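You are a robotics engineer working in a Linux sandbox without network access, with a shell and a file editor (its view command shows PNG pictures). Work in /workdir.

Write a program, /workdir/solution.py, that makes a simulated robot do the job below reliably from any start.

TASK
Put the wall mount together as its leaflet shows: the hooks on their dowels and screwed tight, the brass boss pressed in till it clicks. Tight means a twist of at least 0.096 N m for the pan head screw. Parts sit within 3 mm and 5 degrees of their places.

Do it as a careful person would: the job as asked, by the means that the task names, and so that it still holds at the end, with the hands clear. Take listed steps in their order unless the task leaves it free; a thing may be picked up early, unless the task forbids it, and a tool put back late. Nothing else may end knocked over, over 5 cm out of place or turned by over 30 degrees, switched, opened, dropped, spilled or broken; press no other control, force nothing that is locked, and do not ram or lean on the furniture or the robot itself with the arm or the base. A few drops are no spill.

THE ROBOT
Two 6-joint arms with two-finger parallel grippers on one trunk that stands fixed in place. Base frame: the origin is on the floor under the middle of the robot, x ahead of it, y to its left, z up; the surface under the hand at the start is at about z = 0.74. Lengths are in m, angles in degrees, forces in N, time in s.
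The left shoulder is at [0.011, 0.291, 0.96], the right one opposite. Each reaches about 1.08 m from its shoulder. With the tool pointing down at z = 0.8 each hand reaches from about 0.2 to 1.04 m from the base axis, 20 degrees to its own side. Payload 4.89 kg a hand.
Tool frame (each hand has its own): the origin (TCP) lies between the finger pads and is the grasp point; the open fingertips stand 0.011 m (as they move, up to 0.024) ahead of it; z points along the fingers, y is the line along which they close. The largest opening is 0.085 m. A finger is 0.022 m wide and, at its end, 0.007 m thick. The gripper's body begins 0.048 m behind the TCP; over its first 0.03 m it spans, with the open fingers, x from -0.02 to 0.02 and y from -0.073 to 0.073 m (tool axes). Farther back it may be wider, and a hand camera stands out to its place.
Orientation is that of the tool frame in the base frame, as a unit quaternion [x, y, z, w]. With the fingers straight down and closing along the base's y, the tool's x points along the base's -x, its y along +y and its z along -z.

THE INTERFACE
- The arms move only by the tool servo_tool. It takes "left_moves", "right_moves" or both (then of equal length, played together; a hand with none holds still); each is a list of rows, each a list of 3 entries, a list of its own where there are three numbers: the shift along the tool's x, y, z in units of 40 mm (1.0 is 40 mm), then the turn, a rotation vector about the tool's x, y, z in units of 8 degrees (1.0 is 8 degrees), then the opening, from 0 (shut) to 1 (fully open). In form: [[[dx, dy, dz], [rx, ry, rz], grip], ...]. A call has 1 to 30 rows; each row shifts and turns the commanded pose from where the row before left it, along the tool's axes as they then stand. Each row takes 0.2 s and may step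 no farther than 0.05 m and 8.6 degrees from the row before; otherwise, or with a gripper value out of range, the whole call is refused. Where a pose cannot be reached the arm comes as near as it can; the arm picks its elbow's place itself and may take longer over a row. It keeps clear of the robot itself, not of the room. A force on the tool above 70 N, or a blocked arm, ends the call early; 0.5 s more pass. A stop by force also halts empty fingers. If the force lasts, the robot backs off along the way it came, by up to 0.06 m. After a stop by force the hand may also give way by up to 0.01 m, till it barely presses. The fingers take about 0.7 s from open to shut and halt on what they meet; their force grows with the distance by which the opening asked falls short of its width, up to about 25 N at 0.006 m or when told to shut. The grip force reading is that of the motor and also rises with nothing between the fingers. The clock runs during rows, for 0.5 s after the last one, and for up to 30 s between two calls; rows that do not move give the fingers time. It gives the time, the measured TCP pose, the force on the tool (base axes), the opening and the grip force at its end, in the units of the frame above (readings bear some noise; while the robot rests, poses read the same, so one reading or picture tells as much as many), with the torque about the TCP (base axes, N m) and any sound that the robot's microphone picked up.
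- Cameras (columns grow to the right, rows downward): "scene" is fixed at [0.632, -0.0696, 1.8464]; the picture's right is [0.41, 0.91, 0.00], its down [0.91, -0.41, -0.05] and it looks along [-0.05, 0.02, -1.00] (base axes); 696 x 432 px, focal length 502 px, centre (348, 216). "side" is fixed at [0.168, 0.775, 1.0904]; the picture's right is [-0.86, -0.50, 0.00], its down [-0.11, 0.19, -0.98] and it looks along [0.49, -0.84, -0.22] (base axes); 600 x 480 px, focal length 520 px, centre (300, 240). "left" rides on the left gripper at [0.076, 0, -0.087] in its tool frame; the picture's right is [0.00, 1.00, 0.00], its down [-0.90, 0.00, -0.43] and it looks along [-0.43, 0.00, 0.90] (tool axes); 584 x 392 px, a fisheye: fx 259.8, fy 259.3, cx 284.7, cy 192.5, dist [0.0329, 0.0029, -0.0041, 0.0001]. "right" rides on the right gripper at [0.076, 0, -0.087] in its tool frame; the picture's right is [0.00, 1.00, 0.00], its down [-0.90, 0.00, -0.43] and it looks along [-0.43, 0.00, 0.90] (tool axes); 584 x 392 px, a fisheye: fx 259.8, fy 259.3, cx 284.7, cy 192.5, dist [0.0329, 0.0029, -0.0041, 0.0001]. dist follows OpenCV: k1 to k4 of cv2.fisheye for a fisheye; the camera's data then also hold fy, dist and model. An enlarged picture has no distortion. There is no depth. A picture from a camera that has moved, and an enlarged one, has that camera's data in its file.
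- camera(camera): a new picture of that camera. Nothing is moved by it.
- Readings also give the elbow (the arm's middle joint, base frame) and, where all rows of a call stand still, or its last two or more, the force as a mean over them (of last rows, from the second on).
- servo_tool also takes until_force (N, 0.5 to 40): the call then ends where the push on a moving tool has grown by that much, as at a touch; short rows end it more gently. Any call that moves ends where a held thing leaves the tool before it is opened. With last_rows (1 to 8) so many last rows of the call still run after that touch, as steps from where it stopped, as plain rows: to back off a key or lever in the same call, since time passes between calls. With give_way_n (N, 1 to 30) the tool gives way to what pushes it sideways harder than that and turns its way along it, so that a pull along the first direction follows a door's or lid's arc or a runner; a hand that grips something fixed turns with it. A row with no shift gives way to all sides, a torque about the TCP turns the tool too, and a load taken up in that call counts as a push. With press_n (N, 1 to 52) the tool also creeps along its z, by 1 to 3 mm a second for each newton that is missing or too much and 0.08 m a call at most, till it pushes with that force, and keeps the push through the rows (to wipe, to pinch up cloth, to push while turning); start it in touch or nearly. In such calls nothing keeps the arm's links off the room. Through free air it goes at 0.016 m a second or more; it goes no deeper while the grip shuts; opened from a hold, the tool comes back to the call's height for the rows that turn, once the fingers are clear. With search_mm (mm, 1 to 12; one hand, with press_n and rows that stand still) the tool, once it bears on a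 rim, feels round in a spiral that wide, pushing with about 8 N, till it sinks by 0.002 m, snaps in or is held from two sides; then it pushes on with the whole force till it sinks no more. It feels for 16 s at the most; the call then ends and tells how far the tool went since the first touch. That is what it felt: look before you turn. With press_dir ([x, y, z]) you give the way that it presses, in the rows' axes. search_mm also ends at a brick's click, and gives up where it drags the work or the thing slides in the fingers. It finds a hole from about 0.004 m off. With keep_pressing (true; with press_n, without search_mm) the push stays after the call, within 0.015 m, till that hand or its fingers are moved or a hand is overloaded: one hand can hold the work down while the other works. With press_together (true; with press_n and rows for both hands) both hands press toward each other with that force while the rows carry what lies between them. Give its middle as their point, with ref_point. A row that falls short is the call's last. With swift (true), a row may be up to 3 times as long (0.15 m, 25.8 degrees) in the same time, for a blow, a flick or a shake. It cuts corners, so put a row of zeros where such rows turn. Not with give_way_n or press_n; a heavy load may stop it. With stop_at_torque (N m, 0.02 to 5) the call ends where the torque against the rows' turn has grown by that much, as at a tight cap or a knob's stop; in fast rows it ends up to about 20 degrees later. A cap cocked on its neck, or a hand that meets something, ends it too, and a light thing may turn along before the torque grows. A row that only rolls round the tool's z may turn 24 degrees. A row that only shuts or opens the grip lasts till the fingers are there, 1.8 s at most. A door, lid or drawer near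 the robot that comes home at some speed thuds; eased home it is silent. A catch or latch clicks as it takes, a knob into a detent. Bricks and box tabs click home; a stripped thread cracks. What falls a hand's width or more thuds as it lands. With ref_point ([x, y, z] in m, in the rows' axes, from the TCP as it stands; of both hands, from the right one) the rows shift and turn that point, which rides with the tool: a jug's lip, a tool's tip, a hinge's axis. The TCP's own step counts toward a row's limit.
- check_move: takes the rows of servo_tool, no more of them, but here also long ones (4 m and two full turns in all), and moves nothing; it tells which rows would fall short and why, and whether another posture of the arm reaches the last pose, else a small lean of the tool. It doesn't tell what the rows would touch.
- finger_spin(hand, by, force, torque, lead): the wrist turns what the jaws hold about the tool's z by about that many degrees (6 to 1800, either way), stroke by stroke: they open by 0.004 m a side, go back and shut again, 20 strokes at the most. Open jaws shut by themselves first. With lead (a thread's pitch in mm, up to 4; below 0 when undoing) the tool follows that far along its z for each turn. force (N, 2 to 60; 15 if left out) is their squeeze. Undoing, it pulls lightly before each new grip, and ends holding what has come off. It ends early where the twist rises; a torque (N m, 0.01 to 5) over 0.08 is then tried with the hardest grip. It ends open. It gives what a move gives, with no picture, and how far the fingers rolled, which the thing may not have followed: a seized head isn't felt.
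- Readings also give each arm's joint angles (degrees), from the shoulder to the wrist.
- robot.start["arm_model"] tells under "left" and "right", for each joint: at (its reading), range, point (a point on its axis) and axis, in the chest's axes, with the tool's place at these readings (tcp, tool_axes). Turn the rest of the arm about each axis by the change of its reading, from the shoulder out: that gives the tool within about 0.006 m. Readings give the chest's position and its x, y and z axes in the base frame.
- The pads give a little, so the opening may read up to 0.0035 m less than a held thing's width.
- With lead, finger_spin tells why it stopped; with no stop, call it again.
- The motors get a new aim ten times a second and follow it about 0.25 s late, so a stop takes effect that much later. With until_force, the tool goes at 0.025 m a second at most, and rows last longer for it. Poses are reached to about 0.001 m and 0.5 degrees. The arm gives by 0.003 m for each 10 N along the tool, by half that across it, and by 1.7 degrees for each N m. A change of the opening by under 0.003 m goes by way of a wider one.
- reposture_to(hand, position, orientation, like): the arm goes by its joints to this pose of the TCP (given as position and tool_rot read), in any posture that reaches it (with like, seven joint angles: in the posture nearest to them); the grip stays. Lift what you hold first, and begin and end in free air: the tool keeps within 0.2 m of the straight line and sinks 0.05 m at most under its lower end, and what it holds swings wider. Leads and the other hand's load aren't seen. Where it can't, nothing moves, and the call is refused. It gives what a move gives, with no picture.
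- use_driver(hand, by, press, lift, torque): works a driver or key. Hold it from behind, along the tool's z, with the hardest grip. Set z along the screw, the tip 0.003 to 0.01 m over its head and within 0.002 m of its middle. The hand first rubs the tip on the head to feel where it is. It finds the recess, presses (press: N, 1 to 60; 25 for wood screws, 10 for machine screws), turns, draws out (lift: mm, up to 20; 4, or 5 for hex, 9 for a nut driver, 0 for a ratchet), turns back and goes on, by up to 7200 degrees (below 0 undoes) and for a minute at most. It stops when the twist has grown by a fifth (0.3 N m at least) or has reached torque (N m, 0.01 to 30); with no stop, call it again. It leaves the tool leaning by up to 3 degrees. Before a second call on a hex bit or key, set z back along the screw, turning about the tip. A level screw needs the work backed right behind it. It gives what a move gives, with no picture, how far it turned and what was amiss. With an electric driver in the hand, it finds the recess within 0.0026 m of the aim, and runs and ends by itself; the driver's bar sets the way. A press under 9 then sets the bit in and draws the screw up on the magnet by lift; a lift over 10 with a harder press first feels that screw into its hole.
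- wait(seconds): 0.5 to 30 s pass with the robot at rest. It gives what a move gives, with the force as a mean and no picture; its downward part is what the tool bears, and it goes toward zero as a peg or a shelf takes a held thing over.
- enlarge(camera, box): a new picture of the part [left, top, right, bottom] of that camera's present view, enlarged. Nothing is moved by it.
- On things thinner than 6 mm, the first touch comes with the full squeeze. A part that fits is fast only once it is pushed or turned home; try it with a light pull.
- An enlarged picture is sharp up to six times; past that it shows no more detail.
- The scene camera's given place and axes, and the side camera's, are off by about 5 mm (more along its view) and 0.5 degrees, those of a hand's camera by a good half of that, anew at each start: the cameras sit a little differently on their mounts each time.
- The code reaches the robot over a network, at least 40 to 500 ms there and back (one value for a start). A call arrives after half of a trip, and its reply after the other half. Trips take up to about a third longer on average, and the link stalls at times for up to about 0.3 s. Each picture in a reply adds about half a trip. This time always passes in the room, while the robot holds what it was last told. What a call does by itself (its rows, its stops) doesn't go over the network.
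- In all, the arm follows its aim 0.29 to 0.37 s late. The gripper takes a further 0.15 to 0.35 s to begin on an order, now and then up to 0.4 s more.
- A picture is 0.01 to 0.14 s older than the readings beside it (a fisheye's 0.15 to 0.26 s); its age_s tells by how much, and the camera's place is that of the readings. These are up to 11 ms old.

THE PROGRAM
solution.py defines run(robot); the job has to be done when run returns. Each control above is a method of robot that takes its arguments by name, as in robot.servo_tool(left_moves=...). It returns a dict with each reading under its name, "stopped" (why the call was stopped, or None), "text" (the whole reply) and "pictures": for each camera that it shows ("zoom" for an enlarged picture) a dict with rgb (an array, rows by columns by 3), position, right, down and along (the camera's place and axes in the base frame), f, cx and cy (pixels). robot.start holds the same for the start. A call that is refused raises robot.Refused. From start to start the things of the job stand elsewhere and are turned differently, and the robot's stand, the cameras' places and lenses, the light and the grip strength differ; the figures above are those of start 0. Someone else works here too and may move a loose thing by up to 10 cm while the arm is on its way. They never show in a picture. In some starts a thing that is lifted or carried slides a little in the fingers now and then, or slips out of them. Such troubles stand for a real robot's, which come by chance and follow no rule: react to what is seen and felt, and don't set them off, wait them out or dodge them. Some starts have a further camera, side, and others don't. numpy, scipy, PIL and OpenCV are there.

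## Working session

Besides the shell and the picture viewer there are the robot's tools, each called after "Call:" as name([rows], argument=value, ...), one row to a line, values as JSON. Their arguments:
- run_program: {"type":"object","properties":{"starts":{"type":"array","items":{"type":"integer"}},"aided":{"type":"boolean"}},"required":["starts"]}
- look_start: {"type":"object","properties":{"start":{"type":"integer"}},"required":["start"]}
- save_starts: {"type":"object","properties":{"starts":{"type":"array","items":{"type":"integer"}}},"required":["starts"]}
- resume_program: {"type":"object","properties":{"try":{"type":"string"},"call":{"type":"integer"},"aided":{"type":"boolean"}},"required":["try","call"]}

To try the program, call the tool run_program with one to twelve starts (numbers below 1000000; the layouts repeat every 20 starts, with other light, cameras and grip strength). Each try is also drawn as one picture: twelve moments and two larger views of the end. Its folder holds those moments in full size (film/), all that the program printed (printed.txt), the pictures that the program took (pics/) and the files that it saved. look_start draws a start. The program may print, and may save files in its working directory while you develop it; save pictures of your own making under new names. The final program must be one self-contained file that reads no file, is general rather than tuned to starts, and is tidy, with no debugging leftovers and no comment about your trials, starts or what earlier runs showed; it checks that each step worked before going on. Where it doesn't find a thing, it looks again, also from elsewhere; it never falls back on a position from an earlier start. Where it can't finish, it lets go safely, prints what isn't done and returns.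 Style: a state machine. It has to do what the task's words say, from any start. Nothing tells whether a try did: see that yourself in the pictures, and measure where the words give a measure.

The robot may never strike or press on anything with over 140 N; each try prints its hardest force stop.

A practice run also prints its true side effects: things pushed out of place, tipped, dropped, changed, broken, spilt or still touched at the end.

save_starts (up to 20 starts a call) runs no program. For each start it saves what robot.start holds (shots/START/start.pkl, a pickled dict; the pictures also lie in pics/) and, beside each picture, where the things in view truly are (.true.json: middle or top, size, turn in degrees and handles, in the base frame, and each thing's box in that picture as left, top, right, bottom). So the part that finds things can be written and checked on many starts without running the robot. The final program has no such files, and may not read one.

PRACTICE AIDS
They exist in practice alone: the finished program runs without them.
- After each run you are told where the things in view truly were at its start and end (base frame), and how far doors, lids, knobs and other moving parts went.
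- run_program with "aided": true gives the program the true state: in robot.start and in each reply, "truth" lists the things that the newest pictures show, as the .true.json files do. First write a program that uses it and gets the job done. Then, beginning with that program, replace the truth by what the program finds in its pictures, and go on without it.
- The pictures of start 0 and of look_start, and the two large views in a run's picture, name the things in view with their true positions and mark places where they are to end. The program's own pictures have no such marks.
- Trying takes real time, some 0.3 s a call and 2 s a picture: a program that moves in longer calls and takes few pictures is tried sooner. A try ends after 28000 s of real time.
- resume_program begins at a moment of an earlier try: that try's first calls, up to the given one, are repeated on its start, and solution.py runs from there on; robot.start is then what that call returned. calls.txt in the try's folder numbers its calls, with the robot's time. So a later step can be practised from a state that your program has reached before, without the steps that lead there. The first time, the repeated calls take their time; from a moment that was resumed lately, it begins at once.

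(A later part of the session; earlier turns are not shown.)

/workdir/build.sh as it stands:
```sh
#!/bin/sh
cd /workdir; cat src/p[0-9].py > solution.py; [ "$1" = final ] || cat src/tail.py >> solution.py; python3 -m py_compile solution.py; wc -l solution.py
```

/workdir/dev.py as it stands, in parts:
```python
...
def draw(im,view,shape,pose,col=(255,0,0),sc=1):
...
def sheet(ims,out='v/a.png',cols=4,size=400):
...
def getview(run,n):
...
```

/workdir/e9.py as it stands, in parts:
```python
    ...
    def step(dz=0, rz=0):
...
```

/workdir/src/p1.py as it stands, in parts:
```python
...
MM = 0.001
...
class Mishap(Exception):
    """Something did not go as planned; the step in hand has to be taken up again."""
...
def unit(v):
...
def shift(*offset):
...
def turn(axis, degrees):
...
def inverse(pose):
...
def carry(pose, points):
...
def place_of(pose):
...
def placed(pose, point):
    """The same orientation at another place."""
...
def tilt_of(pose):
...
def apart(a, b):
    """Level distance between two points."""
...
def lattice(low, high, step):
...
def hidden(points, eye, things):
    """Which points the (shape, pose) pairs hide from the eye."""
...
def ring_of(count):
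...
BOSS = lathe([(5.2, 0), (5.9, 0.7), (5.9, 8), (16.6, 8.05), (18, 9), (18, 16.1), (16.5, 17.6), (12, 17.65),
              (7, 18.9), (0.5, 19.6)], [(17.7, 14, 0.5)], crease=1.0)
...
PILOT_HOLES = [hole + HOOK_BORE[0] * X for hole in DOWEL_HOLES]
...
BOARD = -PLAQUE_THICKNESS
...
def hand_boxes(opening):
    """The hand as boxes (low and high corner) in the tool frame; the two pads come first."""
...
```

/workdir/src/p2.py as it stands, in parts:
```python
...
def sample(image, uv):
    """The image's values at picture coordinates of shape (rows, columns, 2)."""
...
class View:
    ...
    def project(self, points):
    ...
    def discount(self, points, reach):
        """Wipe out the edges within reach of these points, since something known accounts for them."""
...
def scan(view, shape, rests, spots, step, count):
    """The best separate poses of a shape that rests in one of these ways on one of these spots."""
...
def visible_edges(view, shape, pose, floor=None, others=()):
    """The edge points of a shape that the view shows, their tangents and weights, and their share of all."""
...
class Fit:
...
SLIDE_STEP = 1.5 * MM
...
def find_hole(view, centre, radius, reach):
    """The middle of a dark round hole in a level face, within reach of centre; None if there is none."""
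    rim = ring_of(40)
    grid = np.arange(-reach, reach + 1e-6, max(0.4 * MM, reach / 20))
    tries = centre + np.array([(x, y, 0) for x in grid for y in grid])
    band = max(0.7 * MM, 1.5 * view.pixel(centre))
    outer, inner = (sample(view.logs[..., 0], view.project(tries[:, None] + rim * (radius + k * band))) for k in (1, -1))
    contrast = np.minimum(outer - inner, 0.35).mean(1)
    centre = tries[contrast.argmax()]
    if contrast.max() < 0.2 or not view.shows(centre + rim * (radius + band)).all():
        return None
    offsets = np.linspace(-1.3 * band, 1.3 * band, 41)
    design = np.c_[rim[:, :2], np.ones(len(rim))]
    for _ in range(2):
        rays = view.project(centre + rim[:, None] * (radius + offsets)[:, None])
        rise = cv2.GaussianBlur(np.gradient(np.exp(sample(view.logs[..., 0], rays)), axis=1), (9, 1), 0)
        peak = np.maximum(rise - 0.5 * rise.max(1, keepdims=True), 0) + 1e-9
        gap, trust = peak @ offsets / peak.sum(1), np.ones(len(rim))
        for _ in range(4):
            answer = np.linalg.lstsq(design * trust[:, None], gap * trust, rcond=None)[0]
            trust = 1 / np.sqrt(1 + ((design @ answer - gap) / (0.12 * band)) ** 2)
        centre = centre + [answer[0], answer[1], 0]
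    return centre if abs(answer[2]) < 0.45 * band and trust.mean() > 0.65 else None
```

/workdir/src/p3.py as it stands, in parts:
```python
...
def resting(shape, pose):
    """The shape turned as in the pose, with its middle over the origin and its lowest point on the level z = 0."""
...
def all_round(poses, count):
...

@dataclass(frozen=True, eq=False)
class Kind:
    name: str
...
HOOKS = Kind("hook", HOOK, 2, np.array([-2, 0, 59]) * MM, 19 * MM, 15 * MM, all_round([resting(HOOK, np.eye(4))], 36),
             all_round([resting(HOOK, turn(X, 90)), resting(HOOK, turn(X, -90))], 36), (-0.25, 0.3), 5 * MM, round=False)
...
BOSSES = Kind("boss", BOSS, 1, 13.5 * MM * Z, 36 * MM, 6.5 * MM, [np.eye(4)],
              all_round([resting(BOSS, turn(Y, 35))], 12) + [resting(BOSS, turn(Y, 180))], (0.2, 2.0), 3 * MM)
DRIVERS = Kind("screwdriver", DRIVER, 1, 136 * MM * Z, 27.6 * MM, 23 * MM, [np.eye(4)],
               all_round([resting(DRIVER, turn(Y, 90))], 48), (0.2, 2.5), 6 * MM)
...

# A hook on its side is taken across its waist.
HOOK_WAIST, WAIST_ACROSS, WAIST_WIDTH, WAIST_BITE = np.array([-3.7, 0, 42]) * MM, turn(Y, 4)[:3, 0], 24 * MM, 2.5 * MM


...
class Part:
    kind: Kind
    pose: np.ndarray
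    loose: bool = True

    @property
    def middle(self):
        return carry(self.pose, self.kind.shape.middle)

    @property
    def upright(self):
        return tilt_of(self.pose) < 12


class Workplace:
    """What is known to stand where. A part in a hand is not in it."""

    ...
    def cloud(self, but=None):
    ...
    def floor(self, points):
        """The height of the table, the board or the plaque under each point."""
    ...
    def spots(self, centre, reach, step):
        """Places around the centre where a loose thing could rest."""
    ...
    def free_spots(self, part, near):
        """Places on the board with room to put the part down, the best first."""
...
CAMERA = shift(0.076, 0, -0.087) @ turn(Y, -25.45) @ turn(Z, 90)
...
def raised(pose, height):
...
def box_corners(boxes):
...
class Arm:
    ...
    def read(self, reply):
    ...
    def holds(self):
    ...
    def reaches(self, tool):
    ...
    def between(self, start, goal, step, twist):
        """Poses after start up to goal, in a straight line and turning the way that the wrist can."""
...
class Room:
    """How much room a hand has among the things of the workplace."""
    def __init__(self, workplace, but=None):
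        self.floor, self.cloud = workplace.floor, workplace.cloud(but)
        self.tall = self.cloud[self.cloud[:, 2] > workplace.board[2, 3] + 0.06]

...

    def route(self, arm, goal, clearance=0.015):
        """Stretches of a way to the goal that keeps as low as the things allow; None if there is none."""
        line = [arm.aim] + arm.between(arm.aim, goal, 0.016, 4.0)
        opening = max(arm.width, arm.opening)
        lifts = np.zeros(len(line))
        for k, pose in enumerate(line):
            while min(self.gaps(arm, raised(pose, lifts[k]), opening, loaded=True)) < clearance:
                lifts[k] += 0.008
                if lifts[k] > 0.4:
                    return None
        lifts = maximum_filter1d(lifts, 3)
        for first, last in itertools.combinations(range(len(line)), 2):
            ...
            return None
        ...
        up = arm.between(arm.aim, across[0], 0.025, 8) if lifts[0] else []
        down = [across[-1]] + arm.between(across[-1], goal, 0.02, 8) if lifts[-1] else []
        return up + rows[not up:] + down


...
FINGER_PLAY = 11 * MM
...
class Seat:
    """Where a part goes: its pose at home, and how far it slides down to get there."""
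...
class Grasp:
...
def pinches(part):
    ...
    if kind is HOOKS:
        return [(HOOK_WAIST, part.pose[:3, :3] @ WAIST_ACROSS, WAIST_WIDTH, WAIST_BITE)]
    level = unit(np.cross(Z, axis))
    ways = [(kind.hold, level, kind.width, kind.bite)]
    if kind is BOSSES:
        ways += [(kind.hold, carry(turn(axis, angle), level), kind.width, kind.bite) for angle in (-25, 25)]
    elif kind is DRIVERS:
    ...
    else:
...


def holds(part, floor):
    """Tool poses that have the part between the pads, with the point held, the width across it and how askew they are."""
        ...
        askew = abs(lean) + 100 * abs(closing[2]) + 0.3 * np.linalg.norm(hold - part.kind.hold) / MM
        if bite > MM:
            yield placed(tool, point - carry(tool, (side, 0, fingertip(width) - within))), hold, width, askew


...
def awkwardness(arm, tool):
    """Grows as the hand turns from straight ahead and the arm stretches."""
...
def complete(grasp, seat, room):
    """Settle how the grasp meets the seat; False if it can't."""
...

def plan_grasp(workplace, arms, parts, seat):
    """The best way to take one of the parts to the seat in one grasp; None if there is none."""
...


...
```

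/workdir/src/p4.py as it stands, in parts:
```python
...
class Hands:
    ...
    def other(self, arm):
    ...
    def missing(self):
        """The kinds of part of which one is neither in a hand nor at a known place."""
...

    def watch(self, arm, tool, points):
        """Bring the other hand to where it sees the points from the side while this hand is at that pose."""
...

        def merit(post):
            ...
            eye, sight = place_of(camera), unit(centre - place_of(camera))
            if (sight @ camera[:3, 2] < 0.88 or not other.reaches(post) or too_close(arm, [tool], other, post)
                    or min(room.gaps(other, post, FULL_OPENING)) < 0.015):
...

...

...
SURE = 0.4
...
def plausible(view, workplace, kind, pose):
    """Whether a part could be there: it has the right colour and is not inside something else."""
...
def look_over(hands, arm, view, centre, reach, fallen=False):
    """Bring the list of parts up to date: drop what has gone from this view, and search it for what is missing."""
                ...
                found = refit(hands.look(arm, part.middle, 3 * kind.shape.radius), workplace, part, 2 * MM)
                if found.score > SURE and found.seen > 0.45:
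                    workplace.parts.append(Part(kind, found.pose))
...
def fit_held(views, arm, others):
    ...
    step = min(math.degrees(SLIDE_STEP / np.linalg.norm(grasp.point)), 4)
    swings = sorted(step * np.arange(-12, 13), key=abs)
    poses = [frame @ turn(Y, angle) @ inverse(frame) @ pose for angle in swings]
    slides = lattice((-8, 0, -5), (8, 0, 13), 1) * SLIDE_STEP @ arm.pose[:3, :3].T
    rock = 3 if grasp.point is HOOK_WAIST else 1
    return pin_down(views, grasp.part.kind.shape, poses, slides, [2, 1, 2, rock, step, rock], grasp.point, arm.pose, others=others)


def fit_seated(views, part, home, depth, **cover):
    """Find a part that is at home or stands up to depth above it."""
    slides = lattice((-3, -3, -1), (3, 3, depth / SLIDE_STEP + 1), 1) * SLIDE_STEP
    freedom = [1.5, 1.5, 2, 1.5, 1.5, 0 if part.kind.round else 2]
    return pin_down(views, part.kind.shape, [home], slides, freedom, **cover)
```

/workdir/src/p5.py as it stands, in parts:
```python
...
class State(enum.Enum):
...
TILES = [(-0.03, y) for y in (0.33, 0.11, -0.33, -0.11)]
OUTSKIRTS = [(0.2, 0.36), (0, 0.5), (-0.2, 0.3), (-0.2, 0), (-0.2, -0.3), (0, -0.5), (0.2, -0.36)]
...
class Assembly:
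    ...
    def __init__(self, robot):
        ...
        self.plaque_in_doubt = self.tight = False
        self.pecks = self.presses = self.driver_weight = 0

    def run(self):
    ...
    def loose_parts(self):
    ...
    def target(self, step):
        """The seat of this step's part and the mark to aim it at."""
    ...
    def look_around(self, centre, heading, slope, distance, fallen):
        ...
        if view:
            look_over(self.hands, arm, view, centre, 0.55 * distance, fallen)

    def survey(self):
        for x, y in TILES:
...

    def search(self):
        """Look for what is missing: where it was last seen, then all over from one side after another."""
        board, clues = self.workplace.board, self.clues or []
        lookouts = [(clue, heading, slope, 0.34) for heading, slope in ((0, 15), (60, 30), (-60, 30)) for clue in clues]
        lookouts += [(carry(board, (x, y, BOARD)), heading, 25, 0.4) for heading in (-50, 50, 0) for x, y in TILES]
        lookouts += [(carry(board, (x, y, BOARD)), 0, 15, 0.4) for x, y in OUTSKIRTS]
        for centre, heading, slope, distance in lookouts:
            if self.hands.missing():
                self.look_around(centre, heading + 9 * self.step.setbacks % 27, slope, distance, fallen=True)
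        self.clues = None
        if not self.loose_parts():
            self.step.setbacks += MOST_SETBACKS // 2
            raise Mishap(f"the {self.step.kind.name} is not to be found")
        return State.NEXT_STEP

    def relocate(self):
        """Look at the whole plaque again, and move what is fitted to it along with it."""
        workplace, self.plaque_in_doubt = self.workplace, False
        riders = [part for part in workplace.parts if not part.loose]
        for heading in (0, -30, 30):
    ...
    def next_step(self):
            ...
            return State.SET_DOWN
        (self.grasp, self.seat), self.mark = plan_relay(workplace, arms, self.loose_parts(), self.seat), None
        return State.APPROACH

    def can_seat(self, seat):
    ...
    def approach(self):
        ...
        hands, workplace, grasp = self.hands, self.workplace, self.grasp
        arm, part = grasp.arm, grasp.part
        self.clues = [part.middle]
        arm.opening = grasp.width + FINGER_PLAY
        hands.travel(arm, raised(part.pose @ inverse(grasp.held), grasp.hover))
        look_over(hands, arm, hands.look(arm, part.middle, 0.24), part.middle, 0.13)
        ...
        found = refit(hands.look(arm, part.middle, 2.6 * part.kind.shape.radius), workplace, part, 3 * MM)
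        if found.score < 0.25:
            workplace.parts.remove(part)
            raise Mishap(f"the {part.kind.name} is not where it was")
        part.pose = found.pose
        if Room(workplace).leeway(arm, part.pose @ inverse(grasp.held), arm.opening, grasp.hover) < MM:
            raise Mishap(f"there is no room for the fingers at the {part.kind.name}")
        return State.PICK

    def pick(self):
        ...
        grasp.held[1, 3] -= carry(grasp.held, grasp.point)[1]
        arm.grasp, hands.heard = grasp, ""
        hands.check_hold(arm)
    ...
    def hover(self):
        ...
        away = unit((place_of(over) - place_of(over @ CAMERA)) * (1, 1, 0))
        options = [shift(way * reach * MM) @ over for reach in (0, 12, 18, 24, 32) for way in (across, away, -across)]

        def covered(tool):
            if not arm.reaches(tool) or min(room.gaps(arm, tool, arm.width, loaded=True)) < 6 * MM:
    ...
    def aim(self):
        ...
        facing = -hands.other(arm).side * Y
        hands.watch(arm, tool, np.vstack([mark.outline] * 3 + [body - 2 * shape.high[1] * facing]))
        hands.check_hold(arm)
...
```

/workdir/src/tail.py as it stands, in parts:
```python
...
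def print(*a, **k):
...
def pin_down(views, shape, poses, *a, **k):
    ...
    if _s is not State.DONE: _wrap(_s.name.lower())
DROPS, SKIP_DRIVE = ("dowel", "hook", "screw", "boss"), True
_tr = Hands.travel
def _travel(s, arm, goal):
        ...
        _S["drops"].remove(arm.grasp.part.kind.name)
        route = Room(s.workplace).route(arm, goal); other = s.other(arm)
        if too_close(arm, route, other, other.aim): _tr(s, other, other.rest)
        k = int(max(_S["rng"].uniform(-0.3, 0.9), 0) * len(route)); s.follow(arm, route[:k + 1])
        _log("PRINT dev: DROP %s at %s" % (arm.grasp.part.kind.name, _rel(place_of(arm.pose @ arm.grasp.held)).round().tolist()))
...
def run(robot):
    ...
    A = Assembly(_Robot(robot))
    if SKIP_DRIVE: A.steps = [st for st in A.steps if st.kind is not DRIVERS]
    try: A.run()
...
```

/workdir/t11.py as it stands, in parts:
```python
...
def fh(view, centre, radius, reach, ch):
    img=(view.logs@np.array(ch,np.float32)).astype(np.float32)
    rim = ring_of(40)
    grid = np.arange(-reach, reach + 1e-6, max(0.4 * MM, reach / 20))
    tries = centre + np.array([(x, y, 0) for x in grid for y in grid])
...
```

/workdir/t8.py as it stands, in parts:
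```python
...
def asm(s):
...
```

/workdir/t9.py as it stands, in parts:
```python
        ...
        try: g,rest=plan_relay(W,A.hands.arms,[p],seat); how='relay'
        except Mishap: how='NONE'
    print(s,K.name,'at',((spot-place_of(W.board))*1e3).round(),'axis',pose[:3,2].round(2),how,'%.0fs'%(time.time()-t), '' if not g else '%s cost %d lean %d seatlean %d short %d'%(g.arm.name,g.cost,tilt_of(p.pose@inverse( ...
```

```bash
cd /workdir; cp -r src src_v2; python3 - <<'E'
import re
def sub(f,a,b,n=1):
    s=open(f).read(); assert s.count(a)==n,(f,a,s.count(a)); open(f,'w').write(s.replace(a,b))
p2,p3,p4,p5=['src/p%d.py'%k for k in (2,3,4,5)]
# holes
sub(p2,'''    rim = ring_of(40)
    grid = np.arange(-reach''','''    rim, shade = ring_of(40), view.logs[..., 1:].mean(-1)
    grid = np.arange(-reach''')
sub(p2,"sample(view.logs[..., 0], view.project(tries","sample(shade, view.project(tries")
sub(p2,"np.exp(sample(view.logs[..., 0], rays))","np.exp(sample(shade, rays))")
sub(p2,"trust.mean() > 0.65","trust.mean() > 0.55")
# swung parts
sub(p4,'''    swings = sorted(step * np.arange(-12, 13), key=abs)
    poses = [frame @ turn(Y, angle) @ inverse(frame) @ pose for angle in swings]
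    slides = lattice((-8, 0, -5), (8, 0, 13), 1) * SLIDE_STEP @ arm.pose[:3, :3].T
    rock = 3 if grasp.point is HOOK_WAIST else 1
    return pin_down(views, grasp.part.kind.shape, poses, slides, [2, 1, 2, rock, step, rock], grasp.point, arm.pose, others=others)
''','''    slides = lattice((-8, 0, -5), (8, 0, 13), 1) * SLIDE_STEP @ arm.pose[:3, :3].T
    rock = 1 if grasp.part.upright else 3
    fits = []
    for middle in (0, -24, 24):
        swings = step * (middle + np.array(sorted(range(-12, 13), key=abs)))
        poses = [frame @ turn(Y, angle) @ inverse(frame) @ pose for angle in swings]
        fits.append(pin_down(views, grasp.part.kind.shape, poses, slides, [2, 1, 2, rock, step, rock],
                             grasp.point, arm.pose, others=others))
        if fits[-1].score > SURE:
            break
    return max(fits, key=lambda found: found.score - 0.08 * (found is not fits[0]))
''')
sub(p4,'''@dataclass
class Mark:''','''def find_leaning(views, workplace, kind, centre):
    """Find a part that lies or leans in any way near the centre, from views on several sides; None if there is none."""
    shape, things, freedom = kind.shape, workplace.things(), [3, 3, 3, 8, 8, 8]
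    tips = [turn((x, y, 0), 1) for x, y in lattice((-30, -30), (30, 30), 10) if math.hypot(x, y) < 33]
    rests = [resting(shape, tip @ rest) for rest in kind.standing + kind.fallen for tip in tips]
    fits = []
    for view in views:
        for guess in scan(view, shape, rests, workplace.spots(centre, 0.08, kind.grain), kind.grain, 3):
            slides = np.arange(-0.021, 0.03, SLIDE_STEP)[:, None] * unit(view.eye - carry(guess, shape.middle))
            pose = pin_down(views, shape, [guess], slides, freedom, shape.middle, others=things).pose
            found = fit(views, shape, pose, freedom, kind.grain, shift(carry(pose, shape.middle)), others=things)
            if found.score > 0.3 and found.seen > 0.4 and plausible(view, workplace, kind, found.pose):
                fits.append(found)
    return Part(kind, max(fits, key=lambda found: found.score).pose) if fits else None


@dataclass
class Mark:''')
E
cat > t12.py <<'E'
from t8 import *
import re
def rebuild(run,s,nsteps,skip):
    log=open('runs/%s/log.txt'%run).read()
    m=re.findall(r'cal \w+ \[.*?\] \[.*?\] \[(.*?)\] (\S+)',log); P=shift(np.mean([np.array(a.split(),float) for a,_ in m],0)/1e3)@turn(Z,np.mean([float(b) for _,b in m]))
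    A=asm(s); W=A.workplace; W.board=W.plaque=P
    for st in A.steps[:nsteps]:
        A.step=st
        if st.kind is DRIVERS: st.part=1; continue
        p=A.loose_parts()[0]; p.pose,p.loose,st.part=A.target(st)[0].pose,False,p
    A.step=A.steps[nsteps]; W.parts.remove(A.loose_parts()[skip]); return A,W
def wipe(view,W):
    for shape, pose in W.things():
        found = fit([view], shape, pose, [1.5, 1.5, 0, 0, 0, 0], 2 * MM)
        view.discount(visible_edges(view, shape, found.pose)[0], MM)
if __name__=='__main__':
    run='014_start2'; A,W=rebuild(run,2,9,0); vs=[getview(run,n) for n in (84,86,88)]
    for v in vs: wipe(v,W)
    _f=fit
    def fit(*a,**k):
        f=_f(*a,**k)
        if len(a)>5 and a[4]==BOSSES.grain: print('%.2f %.2f'%(f.score,f.seen),(carry(f.pose,BOSS.middle)-place_of(W.board))*1e3,tilt_of(f.pose))
        return f
    import dev; dev.fit=fit
    t=time.time(); p=find_leaning(vs,W,BOSSES,carry(W.board,(-.021,-.11,.089))); print(time.time()-t,p and p.pose)
    sheet([draw(v.rgb.copy(),v,BOSS,p.pose) for v in vs],cols=3,size=500)
E
python3 t12.py
```

```text
0.40 0.93 [-43.94 -83.46  14.11] 58.68222676029672
0.17 0.90 [-47.54 -90.77  10.62] 34.832403847544036
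0.36 0.26 [  -0.86 -167.44  -12.16] 12.585989126992555
0.36 0.90 [-43.71 -82.44  12.72] 50.169146109486114
0.27 0.94 [-44.26 -82.5    7.07] 7.879686517446516
0.20 0.53 [-52.75 -71.67   0.68] 56.68082751696269
0.37 0.91 [-43.75 -82.65  13.05] 52.22706613910226
0.24 0.91 [-42.81 -82.2    5.69] 18.161917666085085
0.22 0.52 [ -57.73 -127.78  -18.52] 41.73856718349691
24.543591737747192 [[-0.26  0.9  -0.34  0.72]
 [-0.45 -0.43 -0.78 -0.13]
 [-0.85 -0.05  0.52  0.78]
 [ 0.    0.    0.    1.  ]]
```

```bash
cd /workdir; cat > ed.py <<'E'
def sub(f,a,b,n=1):
    s=open(f).read(); assert s.count(a)==n,(f,a,s.count(a)); open(f,'w').write(s.replace(a,b))
p1,p2,p3,p4,p5=['/workdir/src/p%d.py'%k for k in (1,2,3,4,5)]
tail='/workdir/src/tail.py'
E
python3 - <<'E'
from ed import *
sub(p3,'''              all_round([resting(BOSS, turn(Y, 35))], 12) + [resting(BOSS, turn(Y, 180))], (0.2, 2.0), 3 * MM)''',
'''              all_round([resting(BOSS, turn(Y, 35)), resting(BOSS, turn(Y, 90))], 18) + [resting(BOSS, turn(Y, 180))],
              (0.2, 2.0), 3 * MM)''')
E
python3 t12.py
```

```text
0.46 0.94 [-45.94 -87.98  17.16] 120.50867363474752
0.36 0.90 [-43.66 -82.18  12.29] 48.18131889925262
0.08 0.83 [ -7.32 -86.71  17.76] 74.3543967187076
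0.46 0.94 [-45.94 -88.    17.15] 120.42281001439416
0.37 0.90 [-43.64 -82.14  12.35] 47.542617608575334
0.16 0.65 [-38.82 -81.17   2.16] 44.44612037438963
0.36 0.90 [-43.66 -82.17  12.25] 48.08709668716903
0.46 0.94 [-45.93 -87.99  17.1 ] 120.5090545472816
0.13 0.61 [  49.19 -137.99   -5.59] 114.22513173111467
59.442893743515015 [[-0.12 -0.93  0.36  0.71]
 [-0.5   0.37  0.78 -0.15]
 [-0.86 -0.08 -0.51  0.79]
 [ 0.    0.    0.    1.  ]]
```

View /workdir/v/a.png

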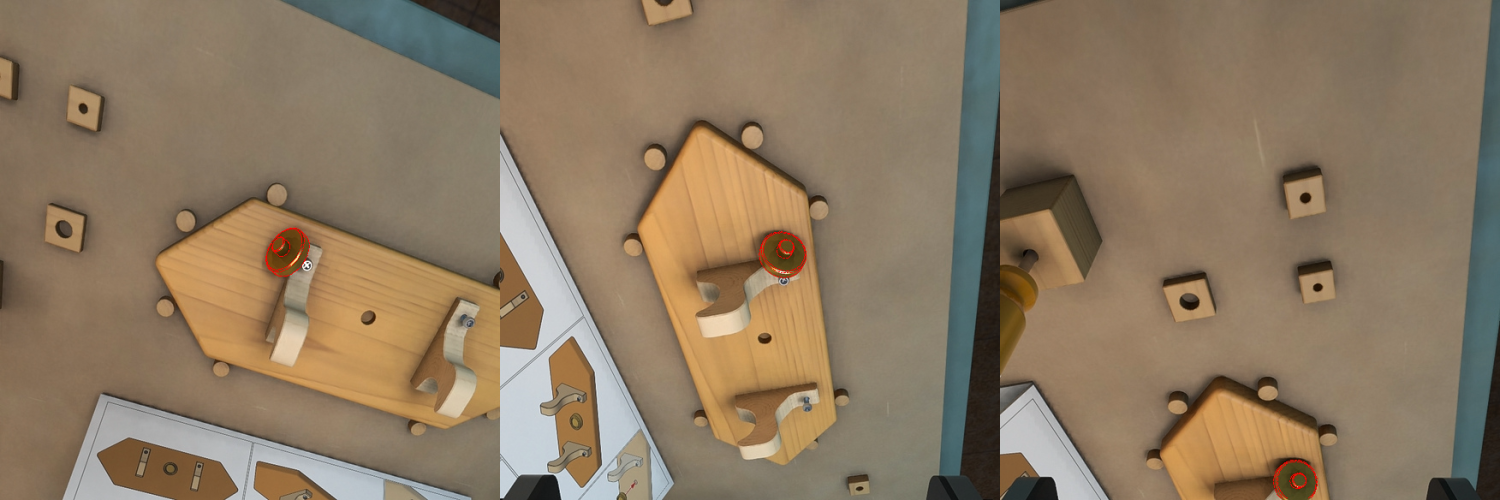

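```bash
cd /workdir; python3 - <<'E'
from ed import *
# ---- pinches
sub(p3,'''# A hook on its side is taken across its waist.
HOOK_WAIST, WAIST_ACROSS, WAIST_WIDTH, WAIST_BITE = np.array([-3.7, 0, 42]) * MM, turn(Y, 4)[:3, 0], 24 * MM, 2.5 * MM
''','''# A fallen hook is taken across its waist, its foot, its height or its sides: point, line of closing, width, bite.
HOOK_PINCHES = [(np.array([-3.7, 0, 42]) * MM, turn(Y, 4)[:3, 0], 24 * MM, 2.5 * MM),
                (np.array([-45, 0, 5.5]) * MM, Z, 11 * MM, 5 * MM),
                (np.array([6, 0, 35.85]) * MM, Z, 71.7 * MM, 5 * MM),
                (HOOKS.hold, Y, HOOKS.width, 6 * MM)]
''')
sub(p3,'''    @property
    def upright(self):
        return tilt_of(self.pose) < 12
''','''    @property
    def upright(self):
        return tilt_of(self.pose) < 12

    @property
    def level_lines(self):
        """Level lines across its axis."""
        axis = self.pose[:3, 2]
        lines = [np.cross(Z, axis)] if abs(axis[2]) < 0.99 else np.cross(ring_of(6), axis)
        return unit(np.array(lines))
''')
sub(p3,'''        return [(HOOK_WAIST, part.pose[:3, :3] @ WAIST_ACROSS, WAIST_WIDTH, WAIST_BITE)]
    level = unit(np.cross(Z, axis))
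    ways = [(kind.hold, level, kind.width, kind.bite)]
    if kind is BOSSES:
''','''        return [(point, part.pose[:3, :3] @ line, width, bite) for point, line, width, bite in HOOK_PINCHES]
    level = part.level_lines[0]
    ways = [(kind.hold, line, kind.width, kind.bite) for line in part.level_lines]
    if kind is BOSSES:
''')
sub(p3,'''        if bite > MM:
            yield''','''        if bite > MM and abs(closing[2]) < 0.75:
            yield''')
s=open(p3).read(); i=s.index('def plan_grasp(')
open(p3,'w').write(s[:i]+'''def grasps(workplace, arms, parts):
    """The ways to take one of the parts, the handiest first, each with the room that it leaves the fingers."""
    options, room = [], Room(workplace)
    for part in parts:
        top = carry(part.pose, part.kind.shape.cloud)[:, 2].max()
        for tool, point, width, askew in holds(part, workplace.floor(part.middle)):
            overlap = top - carry(tool, box_corners(hand_boxes(width)[:2]))[:, 2].min()
            options += [Grasp(arm, part, inverse(tool) @ part.pose, point, width, overlap, awkwardness(arm, tool) + 2 * askew)
                        for arm in arms if arm.reaches(tool)]
    for grasp in sorted(options, key=lambda grasp: grasp.cost):
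        leeway = room.leeway(grasp.arm, grasp.tool, grasp.width + FINGER_PLAY, grasp.hover)
        if leeway > 1.5 * MM:
            yield grasp, leeway


def plan_grasp(workplace, arms, parts, seat):
    """The best way to take one of the parts to the seat in one grasp; None if there is none."""
    rooms, best = {part: Room(workplace, but=part) for part in parts}, None
    for grasp, leeway in grasps(workplace, arms, parts):
        if best and grasp.cost + 9 > best.cost:
            break
        part, eye = grasp.part, place_of(raised(grasp.tool, grasp.hover) @ CAMERA)
        unseen = hidden(carry(part.pose, part.kind.shape.cloud[::5]), eye, workplace.things(but=part)).mean()
        grasp.cost += 30 * unseen + 8 * max(4.5 - leeway / MM, 0)
        if complete(grasp, seat, rooms[part]) and (not best or grasp.cost < best.cost):
            best = grasp
    return best


def rest_at(spot, part, pose):
    """The seat on a free spot for a part that is turned as in this pose."""
    return Seat(shift(spot) @ resting(part.kind.shape, pose), 0, 0, spins=[0])


def plan_relay(workplace, arms, parts, seat):
    """A grasp, and a place to put its part down turned so that a second grasp gets it to the seat; None if there is none."""
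    for part in parts:
        options, room = [grasp for grasp, _ in grasps(workplace, arms, [part])], Room(workplace, but=part)
        poses, tilt = [part.pose], tilt_of(part.pose)
        if tilt > 100:
            poses = [turn(line, less - tilt) @ part.pose for less in (70, 90) for line in part.level_lines]
        for pose, spot, heading in itertools.product(poses, workplace.free_spots(part, part.middle), range(0, 360, 45)):
            rest = rest_at(spot, part, turn(Z, heading) @ pose)
            grasp = next((grasp for grasp in options if complete(grasp, rest, room)), None)
            if grasp and plan_grasp(workplace, arms, [Part(part.kind, rest.pose)], seat):
                return grasp, rest
    return None
''')
sub(p3,'''    @property
    def hover(self):''','''    @property
    def tool(self):
        """The tool's pose at the part where it lies."""
        return self.part.pose @ inverse(self.held)

    @property
    def hover(self):''')
sub(p5,"raised(part.pose @ inverse(grasp.held), grasp.hover)","raised(grasp.tool, grasp.hover)")
sub(p5,"leeway(arm, part.pose @ inverse(grasp.held), arm.opening","leeway(arm, grasp.tool, arm.opening")
sub(p5,'''        arm, part = grasp.arm, grasp.part
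        tool = part.pose @ inverse(grasp.held)
''','''        arm, part, tool = grasp.arm, grasp.part, grasp.tool
''')
sub(p5,'''        (self.grasp, self.seat), self.mark = plan_relay(workplace, arms, self.loose_parts(), self.seat), None
        return State.APPROACH
''','''        relay = plan_relay(workplace, arms, self.loose_parts(), self.seat)
        if not relay:
            self.step.setbacks += 2
            self.clues = [part.middle for part in self.loose_parts()]
            workplace.parts = [part for part in workplace.parts if part not in self.loose_parts()]
            raise Mishap(f"no grasp takes the {self.step.kind.name} to its place")
        (self.grasp, self.seat), self.mark = relay, None
        return State.APPROACH
''')
# ---- routes
sub(p3,'''    def route(self, arm, goal, clearance=0.015):
        """Stretches of a way to the goal that keeps as low as the things allow; None if there is none."""
        line = [arm.aim] + arm.between(arm.aim, goal, 0.016, 4.0)
        opening''','''    def route(self, arm, goal):
        """Stretches of a way to the goal, on which a load goes round tall things if it can; None if there is none."""
        line = np.array([arm.aim] + arm.between(arm.aim, goal, 0.016, 4.0))
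        bow = np.sin(np.linspace(0, np.pi, len(line)))[:, None] * np.cross(Z, line[-1, :3, 3] - line[0, :3, 3])
        best, least = None, math.inf
        for share in (0, -0.2, 0.2, -0.4, 0.4) if arm.grasp else (0,):
            verge = line[:, :3, 3] + share * bow + 0.04 * unit(share * bow)
            if share and self.floor(verge[1:-1]).min(initial=math.inf) < self.board_level - MM:
                continue
            way = self.over(arm, [shift(share * offset) @ pose for pose, offset in zip(line, bow)])
            cost = max(pose[2, 3] for pose in way) + 0.06 * abs(share) if way else math.inf
            if cost < least:
                best, least = way, cost
        return best

    def over(self, arm, line, clearance=0.015):
        """Stretches of a way along the line that keeps as low as the things allow; None if there is none."""
        opening''')
sub(p3,"arm.between(across[-1], goal, 0.02, 8)","arm.between(across[-1], line[-1], 0.02, 8)")
sub(p3,'''        self.tall = self.cloud[''','''        self.board_level = workplace.board[2, 3] + BOARD
        self.tall = self.cloud[''')
# ---- search
sub(p4,'''from views on several sides; None if there is none."""''','''from views on several sides."""''')
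sub(p4,'''    fits = []
    for view in views:
        for guess in scan(view, shape, rests''','''    best = Fit(None, 0, 0)
    for view in views:
        for guess in scan(view, shape, rests''')
sub(p4,'''            if found.score > 0.3 and found.seen > 0.4 and plausible(view, workplace, kind, found.pose):
                fits.append(found)
    return Part(kind, max(fits, key=lambda found: found.score).pose) if fits else None
''','''            if found.score > best.score and found.seen > 0.5 and plausible(view, workplace, kind, found.pose):
                best = found
    return best
''')
sub(p4,"if found.score > SURE and found.seen > 0.45:","if found.score > SURE + 0.08 * (not part.upright) and found.seen > 0.45:")
sub(p5,'''            look_over(self.hands, arm, view, centre, 0.55 * distance, fallen)
''','''            look_over(self.hands, arm, view, centre, 0.55 * distance, fallen)
        return view
''')
s=open(p5).read(); i=s.index('    def search(self):'); j=s.index('        self.clues = None\n')
open(p5,'w').write(s[:i]+'''    def search(self):
        """Look for what is missing: where it was last seen, then all over from one side after another."""
        hands, workplace, kind = self.hands, self.workplace, self.step.kind
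        veer, hunch = 9 * self.step.setbacks % 27, Fit(None, 0, 0)
        for clue in self.clues or []:
            views = [self.look_around(clue, heading + veer, slope, 0.34, fallen=True)
                     for heading, slope in ((0, 15), (60, 30), (-60, 30)) if hands.missing()]
            views = [view for view in views if view]
            if kind in hands.missing() and len(views) > 1:
                hunch = max(hunch, find_leaning(views, workplace, kind, clue), key=lambda found: found.score)
                if hunch.score > SURE:
                    workplace.parts.append(Part(kind, hunch.pose))
        lookouts = [(x, y, heading, 25) for heading in (-50, 50, 0) for x, y in TILES]
        for x, y, heading, slope in lookouts + [(x, y, 0, 15) for x, y in OUTSKIRTS]:
            if hands.missing():
                self.look_around(carry(workplace.board, (x, y, BOARD)), heading + veer, slope, 0.4, fallen=True)
        if kind in hands.missing() and 0.3 < hunch.score <= SURE:
            workplace.parts.append(Part(kind, hunch.pose))
'''+s[j:])
# ---- looking from elsewhere
sub(p4,'''    def watch(self, arm, tool, points):''','''    def watch(self, arm, tool, points, from_elsewhere):''')
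sub(p4,'''            if (sight @ camera[:3, 2] < 0.88 or''','''            if from_elsewhere and apart(place_of(post), place_of(other.aim)) < 0.07:
                return 0.0
            if (sight @ camera[:3, 2] < 0.88 or''')
sub(p5,'''for way in (across, away, -across)]
''','''for way in (across, away, -across)]
        options = [tool for tool in options if not self.misses or apart(place_of(tool), place_of(arm.aim)) > 8 * MM]
''')
sub(p5,"[body - 2 * shape.high[1] * facing]))","[body - 2 * shape.high[1] * facing]), self.misses > 0)")
sub(p5,'''        if found.score < 0.25:
            raise Mishap(f"the {grasp.part.kind.name} is not to be made out between the fingers")
        grasp.held = inverse(arm.pose) @ found.pose
        if here is None and there is None:
            self.plaque_in_doubt = self.step.setbacks > 0
            raise Mishap("the place for the part is not to be seen")
        seen = there if here is None else here
''','''        self.misses += 1
        if found.score < 0.25:
            if self.misses > 2 and grasp.part.kind is not DRIVERS:
                self.seat = None
                return State.SET_DOWN
            raise Mishap(f"the {grasp.part.kind.name} is not to be made out between the fingers")
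        grasp.held = inverse(arm.pose) @ found.pose
        if here is None and there is None:
            self.plaque_in_doubt = self.misses > 1
            raise Mishap("the place for the part is not to be seen")
        self.misses, seen = 0, there if here is None else here
''')
sub(p5,"        self.pecks = self.presses = self.driver_weight = 0\n","        self.misses = 0                 # how often in a row the held part or its place was not made out\n        self.pecks = self.presses = self.driver_weight = 0\n")
sub(p5,'arm.grasp, hands.heard = grasp, ""','arm.grasp, hands.heard, self.misses = grasp, "", 0')
E
sed -i 's/        try: g,rest=plan_relay(W,A.hands.arms,\[p\],seat); how=.relay./        try: g,rest=plan_relay(W,A.hands.arms,[p],seat); how="relay tilt %d"%tilt_of(rest.pose)/; s/except Mishap: how/except TypeError: how/' t9.py
./build.sh; (python3 t9.py 1 8 3 > /tmp/a.txt 2>&1 &  python3 t9.py 2 10 9 > /tmp/b.txt 2>&1; wait); cat /tmp/a.txt /tmp/b.txt
```

```text
1963 solution.py
Still running in the background as job /tmp/bash_jobs.1000/cb9d9e53f87d (pid 3494).
```

```bash
cd /workdir; cat /tmp/a.txt /tmp/b.txt; ps aux | grep -c "t9.py"; cat /tmp/bash_jobs.1000/cb9d9e53f87d/rc
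```

```text
9 hook at [  87. -249.  -19.] axis [0. 1. 0.] direct 0s right cost 186 lean 37 seatlean 52 short 6
16 hook at [-153.  177.  -19.] axis [-0.5   0.87  0.  ] direct 2s left cost 175 lean 45 seatlean 45 short 0
16 hook at [-74. 202. -19.] axis [-0.34  0.94  0.  ] direct 2s left cost 177 lean 45 seatlean 45 short 0
2 hook at [ -88. -238.  -19.] axis [-0.77  0.64  0.  ] direct 2s left cost 173 lean 37 seatlean 52 short 0
19 hook at [  7. 247. -19.] axis [0.5  0.87 0.  ] direct 2s left cost 172 lean 37 seatlean 52 short 0
11 hook at [-122.  224.  -19.] axis [ 0.64 -0.77  0.  ] direct 3s left cost 174 lean 37 seatlean 52 short 0
13 hook at [ 62. 253. -19.] axis [ 0.87 -0.5   0.  ] relay tilt 90 15s left cost 200 lean 0 seatlean 90 short 0
17 hook at [  91. -245.  -19.] axis [ 0.5  -0.87  0.  ] relay tilt 90 4s left cost 123 lean 30 seatlean 119 short 0
16 boss at [-82. 220. -19.] axis [-0.57  0.    0.82] direct 8s left cost 115 lean 15 seatlean 24 short 4
9 boss at [11. 44.  0.] axis [-0.54 -0.2   0.82] NONE 2s 
5 boss at [-111. -108.  -19.] axis [0.5  0.87 0.  ] NONE 367s 
10 boss at [ 72. 193. -19.] axis [ 0.  0. -1.] NONE 454s 
2cat: /tmp/bash_jobs.1000/cb9d9e53f87d/rc: No such file or directory
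```

```bash
cd /workdir; kill -- -$(cat /tmp/bash_jobs.1000/cb9d9e53f87d/pid) 2>/dev/null; pkill -f t9.py; python3 - <<'E'
from ed import *
sub(p3,'''        if tilt > 100:
            poses = [turn(line, less - tilt) @ part.pose for less in (70, 90) for line in part.level_lines]
''','''        righting = part.kind is BOSSES and tilt > 55
        if righting:
            poses = [turn(line, less - tilt) @ part.pose for less in (35, 65, 90) for line in part.level_lines]
''')
sub(p3,"if grasp and plan_grasp(workplace, arms, [Part(part.kind, rest.pose)], seat):","if grasp and (righting or plan_grasp(workplace, arms, [Part(part.kind, rest.pose)], seat)):")
sub(p3,'''    """A grasp, and a place to put its part down turned so that a second grasp gets it to the seat; None if there is none."""''','''    """A grasp, and a place to put its part down where it lies better for the seat; None if there is none."""''')
E
./build.sh; (timeout 400 python3 t9.py 2 10 9 > /tmp/b.txt 2>&1 & timeout 400 python3 t8.py 0 > /tmp/a.txt 2>&1; wait); cat /tmp/b.txt; grep -c . /tmp/a.txt; grep -i "none\|false\|error" /tmp/a.txt
```

```text
1964 solution.py
16 boss at [-82. 220. -19.] axis [-0.57  0.    0.82] direct 7s left cost 115 lean 15 seatlean 24 short 4
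9 boss at [11. 44.  0.] axis [-0.54 -0.2   0.82] NONE 2s 
5 boss at [-111. -108.  -19.] axis [0.5  0.87 0.  ] relay tilt 35 13s right cost 95 lean 22 seatlean 67 short 0
10 boss at [ 72. 193. -19.] axis [ 0.  0. -1.] relay tilt 90 8s left cost 156 lean 37 seatlean 142 short 0
6 boss at [-132. -277.  -19.] axis [-0.77  0.64  0.  ] relay tilt 35 16s right cost 87 lean 14 seatlean 74 short 0
19 boss at [ -0. 231. -19.] axis [ 0.5  -0.87  0.  ] relay tilt 35 12s left cost 79 lean 0 seatlean 89 short 0
8 boss at [  20. -113.    0.] axis [1. 0. 0.] relay tilt 65 2s right cost 185 lean 38 seatlean 59 short 0
15 boss at [-150.  141.  -19.] axis [0.5  0.87 0.  ] relay tilt 35 13s left cost 79 lean 0 seatlean 89 short 0
9 boss at [ 73. 235. -19.] axis [ 0.44 -0.37  0.82] direct 8s left cost 75 lean 7 seatlean 27 short 4
7 boss at [ 93.  64. -19.] axis [0.29 0.5  0.82] NONE 2s 
10
```

```bash
cd /workdir; python3 - <<'E'
from ed import *
sub(tail,'DROPS, SKIP_DRIVE = ("dowel", "hook", "screw", "boss"), True','DROPS, SKIP_DRIVE = ("hook", "screw", "screwdriver", "boss"), True')
sub(tail,'''        route = Room(s.workplace).route(arm, goal); other''','''        if SKIP_DRIVE and arm.grasp.part.kind is DRIVERS:
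            goal = placed(goal, carry(s.workplace.plaque, PILOT_HOLES[0] + 0.045 * Z) + place_of(goal) - place_of(goal @ arm.grasp.held))
        route = Room(s.workplace).route(arm, goal); other''')
sub(tail,"if st.kind is not DRIVERS]","if not st.drives]")
sub(tail,"max(_S[\"rng\"].uniform(-0.3, 0.9), 0)","max(_S[\"rng\"].uniform(-0.1, 0.9), 0)")
E
./build.sh
```

```text
1966 solution.py
```

Call:
run_program(starts=[4,5,7,11,14], aided=true)

```text
start 4: the program ran to its end; ended at 613 s after 325 calls; force stops 0; side effects: none; picture: runs/015_start4/film.png
truly, at the start (base frame, m): beech dowel middle [0.368, 0.151, 0.767], turned 59.0 degrees; pine hook middle [0.36, 0.248, 0.788], turned -106.0 degrees; beech dowel middle [0.397, 0.349, 0.767], turned -92.0 degrees; pine hook middle [0.581, 0.227, 0.788], turned 30.0 degrees; pan head screw middle [0.512, -0.335, 0.766], turned -60.0 degrees; pan head screw middle [0.32, -0.102, 0.766], turned -56.0 degrees; brass boss middle [0.359, -0.019, 0.762], turned 89.0 degrees; amber screwdriver middle [0.528, -0.379, 0.837], turned -90.0 degrees; wall mount leaflet middle [0.7, -0.05, 0.885], turned -90.0 degrees; pointed oiled plaque middle [0.463, -0.05, 0.761], turned -90.0 degrees; wall mount project board middle [0.538, -0.05, 0.771], turned -90.0 degrees; folded blue t-shirt middle [0.549, 0.587, 0.771], turned -89.0 degrees; folded blue t-shirt middle [0.547, 0.579, 0.75], turned -91.0 degrees
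truly, at the end (base frame, m): beech dowel middle [0.468, 0.022, 0.771], turned 56.0 degrees; pine hook middle [0.452, -0.122, 0.807], turned -90.0 degrees; beech dowel middle [0.468, -0.122, 0.771], turned -93.0 degrees; pine hook middle [0.452, 0.022, 0.807], turned -90.0 degrees; pan head screw middle [0.423, -0.122, 0.784], turned 1.0 degrees; pan head screw middle [0.423, 0.022, 0.784], turned -49.0 degrees; brass boss middle [0.451, -0.05, 0.773], turned -36.0 degrees; amber screwdriver middle [0.526, -0.381, 0.837], turned -90.0 degrees; folded blue t-shirt middle [0.549, 0.587, 0.771], turned -89.0 degrees; folded blue t-shirt middle [0.547, 0.579, 0.75], turned -91.0 degrees
Setback while about to put on the right hook: the hook has left the fingers
Setback while about to put in the left screw: the screw has left the fingers
Setback while about to put in the left screw: the screw is not where it was
Setback while about to put the screwdriver back: the screwdriver has left the fingers
Setback while about to press in the boss: the boss has left the fingers
Setback while about to press in the boss: the right hand did not get through: stopped in row 9 (right hand): the held thing left the tool; the commanded pose is now the measured one
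Setback while about to press in the boss: the boss is not to be seen in its place
time 613.1 pics 99

start 5: the program ran to its end; ended at 593 s after 233 calls; force stops 0; side effects: none; picture: runs/015_start5/film.png
truly, at the start (base frame, m): beech dowel middle [0.672, 0.153, 0.767], turned -81.0 degrees; pine hook middle [0.86, 0.175, 0.788], turned 83.0 degrees; beech dowel middle [0.722, 0.336, 0.755], turned 46.0 degrees; pine hook middle [0.605, 0.124, 0.788], turned 25.0 degrees; pan head screw middle [0.688, -0.408, 0.766], turned 81.0 degrees; pan head screw middle [0.539, -0.121, 0.766], turned -112.0 degrees; brass boss middle [0.562, -0.463, 0.762], turned 139.0 degrees; amber screwdriver middle [0.778, -0.429, 0.837], turned -90.0 degrees; pointed oiled plaque middle [0.713, -0.1, 0.761], turned -90.0 degrees; wall mount project board middle [0.788, -0.1, 0.771], turned -90.0 degrees; folded blue t-shirt middle [0.799, 0.537, 0.771], turned -89.0 degrees; folded blue t-shirt middle [0.797, 0.529, 0.75], turned -91.0 degrees
truly, at the end (base frame, m): beech dowel middle [0.718, -0.174, 0.771], turned -80.0 degrees; pine hook middle [0.704, -0.03, 0.807], turned -90.0 degrees; beech dowel middle [0.719, -0.03, 0.771], turned 56.0 degrees; pine hook middle [0.702, -0.174, 0.807], turned -90.0 degrees; pan head screw middle [0.673, -0.174, 0.784], turned 77.0 degrees; pan head screw middle [0.674, -0.03, 0.784], turned -112.0 degrees; brass boss middle [0.562, -0.463, 0.762], turned 139.0 degrees
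Setback while about to put in the left screw: the screw has left the fingers
Setback while about to put the screwdriver back: the screwdriver has left the fingers
Setback while about to put the screwdriver back: no grasp takes the screwdriver to its place
Setback while about to put the screwdriver back: no grasp takes the screwdriver to its place
Setback while about to put the screwdriver back: no grasp takes the screwdriver to its place
Not done: put the screwdriver back
Not done: press in the boss
time 593.2 pics 75

start 7: the program ran to its end; ended at 578 s after 285 calls; force stops 0; side effects: none; picture: runs/015_start7/film.png
truly, at the start (base frame, m): beech dowel middle [0.816, 0.285, 0.767], turned 81.0 degrees; pine hook middle [0.792, 0.141, 0.788], turned -115.0 degrees; beech dowel middle [0.612, 0.288, 0.767], turned 33.0 degrees; pine hook middle [0.593, 0.149, 0.788], turned -12.0 degrees; pan head screw middle [0.594, -0.168, 0.766], turned 102.0 degrees; pan head screw middle [0.606, -0.488, 0.766], turned -40.0 degrees; brass boss middle [0.802, -0.337, 0.762], turned 33.0 degrees; amber screwdriver middle [0.778, -0.429, 0.837], turned -90.0 degrees; pointed oiled plaque middle [0.713, -0.1, 0.761], turned -90.0 degrees; wall mount project board middle [0.788, -0.1, 0.771], turned -90.0 degrees; wall mount leaflet middle [0.95, -0.1, 0.885], turned -90.0 degrees
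truly, at the end (base frame, m): beech dowel middle [0.719, -0.031, 0.771], turned 79.0 degrees; pine hook middle [0.703, -0.03, 0.807], turned -90.0 degrees; beech dowel middle [0.718, -0.175, 0.771], turned 34.0 degrees; pine hook middle [0.702, -0.175, 0.807], turned -90.0 degrees; pan head screw middle [0.673, -0.175, 0.784], turned 102.0 degrees; pan head screw middle [0.673, -0.031, 0.784], turned -40.0 degrees; brass boss middle [0.701, -0.103, 0.773], turned -63.0 degrees; amber screwdriver middle [0.779, -0.429, 0.837], turned -89.0 degrees
Setback while about to put in the left screw: the screw has left the fingers
Setback while about to put the screwdriver back: the screwdriver has left the fingers
Setback while about to press in the boss: the boss has left the fingers
Setback while about to press in the boss: the boss is not to be seen in its place
time 577.8 pics 82

start 11: the program ran to its end; ended at 732 s after 343 calls; force stops 0; side effects: none; picture: runs/015_start11/film.png
truly, at the start (base frame, m): beech dowel middle [0.776, 0.164, 0.767], turned 160.0 degrees; pine hook middle [0.87, 0.188, 0.788], turned 79.0 degrees; beech dowel middle [0.602, 0.209, 0.767], turned -102.0 degrees; pine hook middle [0.623, 0.039, 0.788], turned 3.0 degrees; pan head screw middle [0.756, -0.426, 0.766], turned -83.0 degrees; pan head screw middle [0.72, -0.45, 0.766], turned -103.0 degrees; brass boss middle [0.628, -0.371, 0.762], turned 130.0 degrees; amber screwdriver middle [0.828, -0.429, 0.837], turned -90.0 degrees; pointed oiled plaque middle [0.763, -0.1, 0.761], turned -90.0 degrees; wall mount project board middle [0.838, -0.1, 0.771], turned -90.0 degrees
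truly, at the end (base frame, m): beech dowel middle [0.769, -0.028, 0.771], turned 169.0 degrees; pine hook middle [0.754, -0.028, 0.807], turned -90.0 degrees; beech dowel middle [0.767, -0.172, 0.771], turned -102.0 degrees; pine hook middle [0.751, -0.172, 0.807], turned -91.0 degrees; pan head screw middle [0.723, -0.171, 0.784], turned -81.0 degrees; pan head screw middle [0.724, -0.027, 0.784], turned -109.0 degrees; brass boss middle [0.751, -0.1, 0.773], turned 94.0 degrees
Setback while about to put on the right hook: the hook has left the fingers
Setback while about to put in the left screw: the screw has left the fingers
Setback while about to put the screwdriver back: the screwdriver has left the fingers
Setback while about to put the screwdriver back: no grasp takes the screwdriver to its place
Setback while about to press in the boss: the boss has left the fingers
Setback while about to press in the boss: the boss has left the fingers
Setback while about to press in the boss: the right hand did not get through: None
time 731.5 pics 102

start 14: the program ran to its end; ended at 804 s after 352 calls; force stops 0; side effects: none; picture: runs/015_start14/film.png
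truly, at the start (base frame, m): beech dowel middle [0.682, 0.38, 0.767], turned -117.0 degrees; pine hook middle [0.527, 0.3, 0.788], turned 37.0 degrees; beech dowel middle [0.462, 0.142, 0.767], turned 108.0 degrees; pine hook middle [0.411, 0.282, 0.788], turned 26.0 degrees; pan head screw middle [0.496, -0.313, 0.766], turned -54.0 degrees; pan head screw middle [0.508, -0.171, 0.766], turned -85.0 degrees; brass boss middle [0.444, -0.102, 0.762], turned -131.0 degrees; amber screwdriver middle [0.628, -0.279, 0.837], turned -90.0 degrees; folded blue t-shirt middle [0.649, 0.687, 0.771], turned -89.0 degrees; folded blue t-shirt middle [0.647, 0.679, 0.75], turned -91.0 degrees; wall mount leaflet middle [0.8, 0.05, 0.885], turned -90.0 degrees; pointed oiled plaque middle [0.563, 0.05, 0.761], turned -90.0 degrees
truly, at the end (base frame, m): beech dowel middle [0.567, 0.122, 0.771], turned -117.0 degrees; pine hook middle [0.552, 0.122, 0.807], turned -91.0 degrees; beech dowel middle [0.567, -0.022, 0.771], turned 107.0 degrees; pine hook middle [0.552, -0.022, 0.807], turned -90.0 degrees; pan head screw middle [0.527, 0.105, 0.781], turned 37.0 degrees; pan head screw middle [0.523, 0.122, 0.784], turned -84.0 degrees; brass boss middle [0.444, -0.102, 0.762], turned -131.0 degrees; amber screwdriver middle [0.628, -0.279, 0.837], turned -90.0 degrees; folded blue t-shirt middle [0.649, 0.687, 0.771], turned -89.0 degrees; folded blue t-shirt middle [0.647, 0.679, 0.75], turned -91.0 degrees
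Setback while about to put on the right hook: the hook has left the fingers
Setback while about to put in the left screw: the screw has left the fingers
Setback while about to put in the left screw: the screw is not to be seen in its place
Setback while about to put in the right screw: the screw is not where it was
Setback while about to put in the right screw: the right hand did not get through: None
Setback while about to put in the right screw: the right hand did not get through: None
Setback while about to put in the right screw: the right hand did not get through: None
Setback while about to put in the right screw: the right hand did not get through: None
Setback while about to put in the right screw: the right hand did not get through: None
Setback while about to put in the right screw: the right hand did not get through: None
Setback while about to put in the right screw: the right hand did not get through: None
Setback while about to put in the right screw: the right hand did not get through: None
Setback while about to put in the right screw: the right hand did not get through: None
Setback while about to put in the right screw: the right hand did not get through: None
Setback while about to put in the right screw: the right hand did not get through: None
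Setback while about to put in the right screw: the right hand did not get through: None
Not done: put in the right screw
Not done: put the screwdriver back
Not done: press in the boss
time 804.3 pics 150
```

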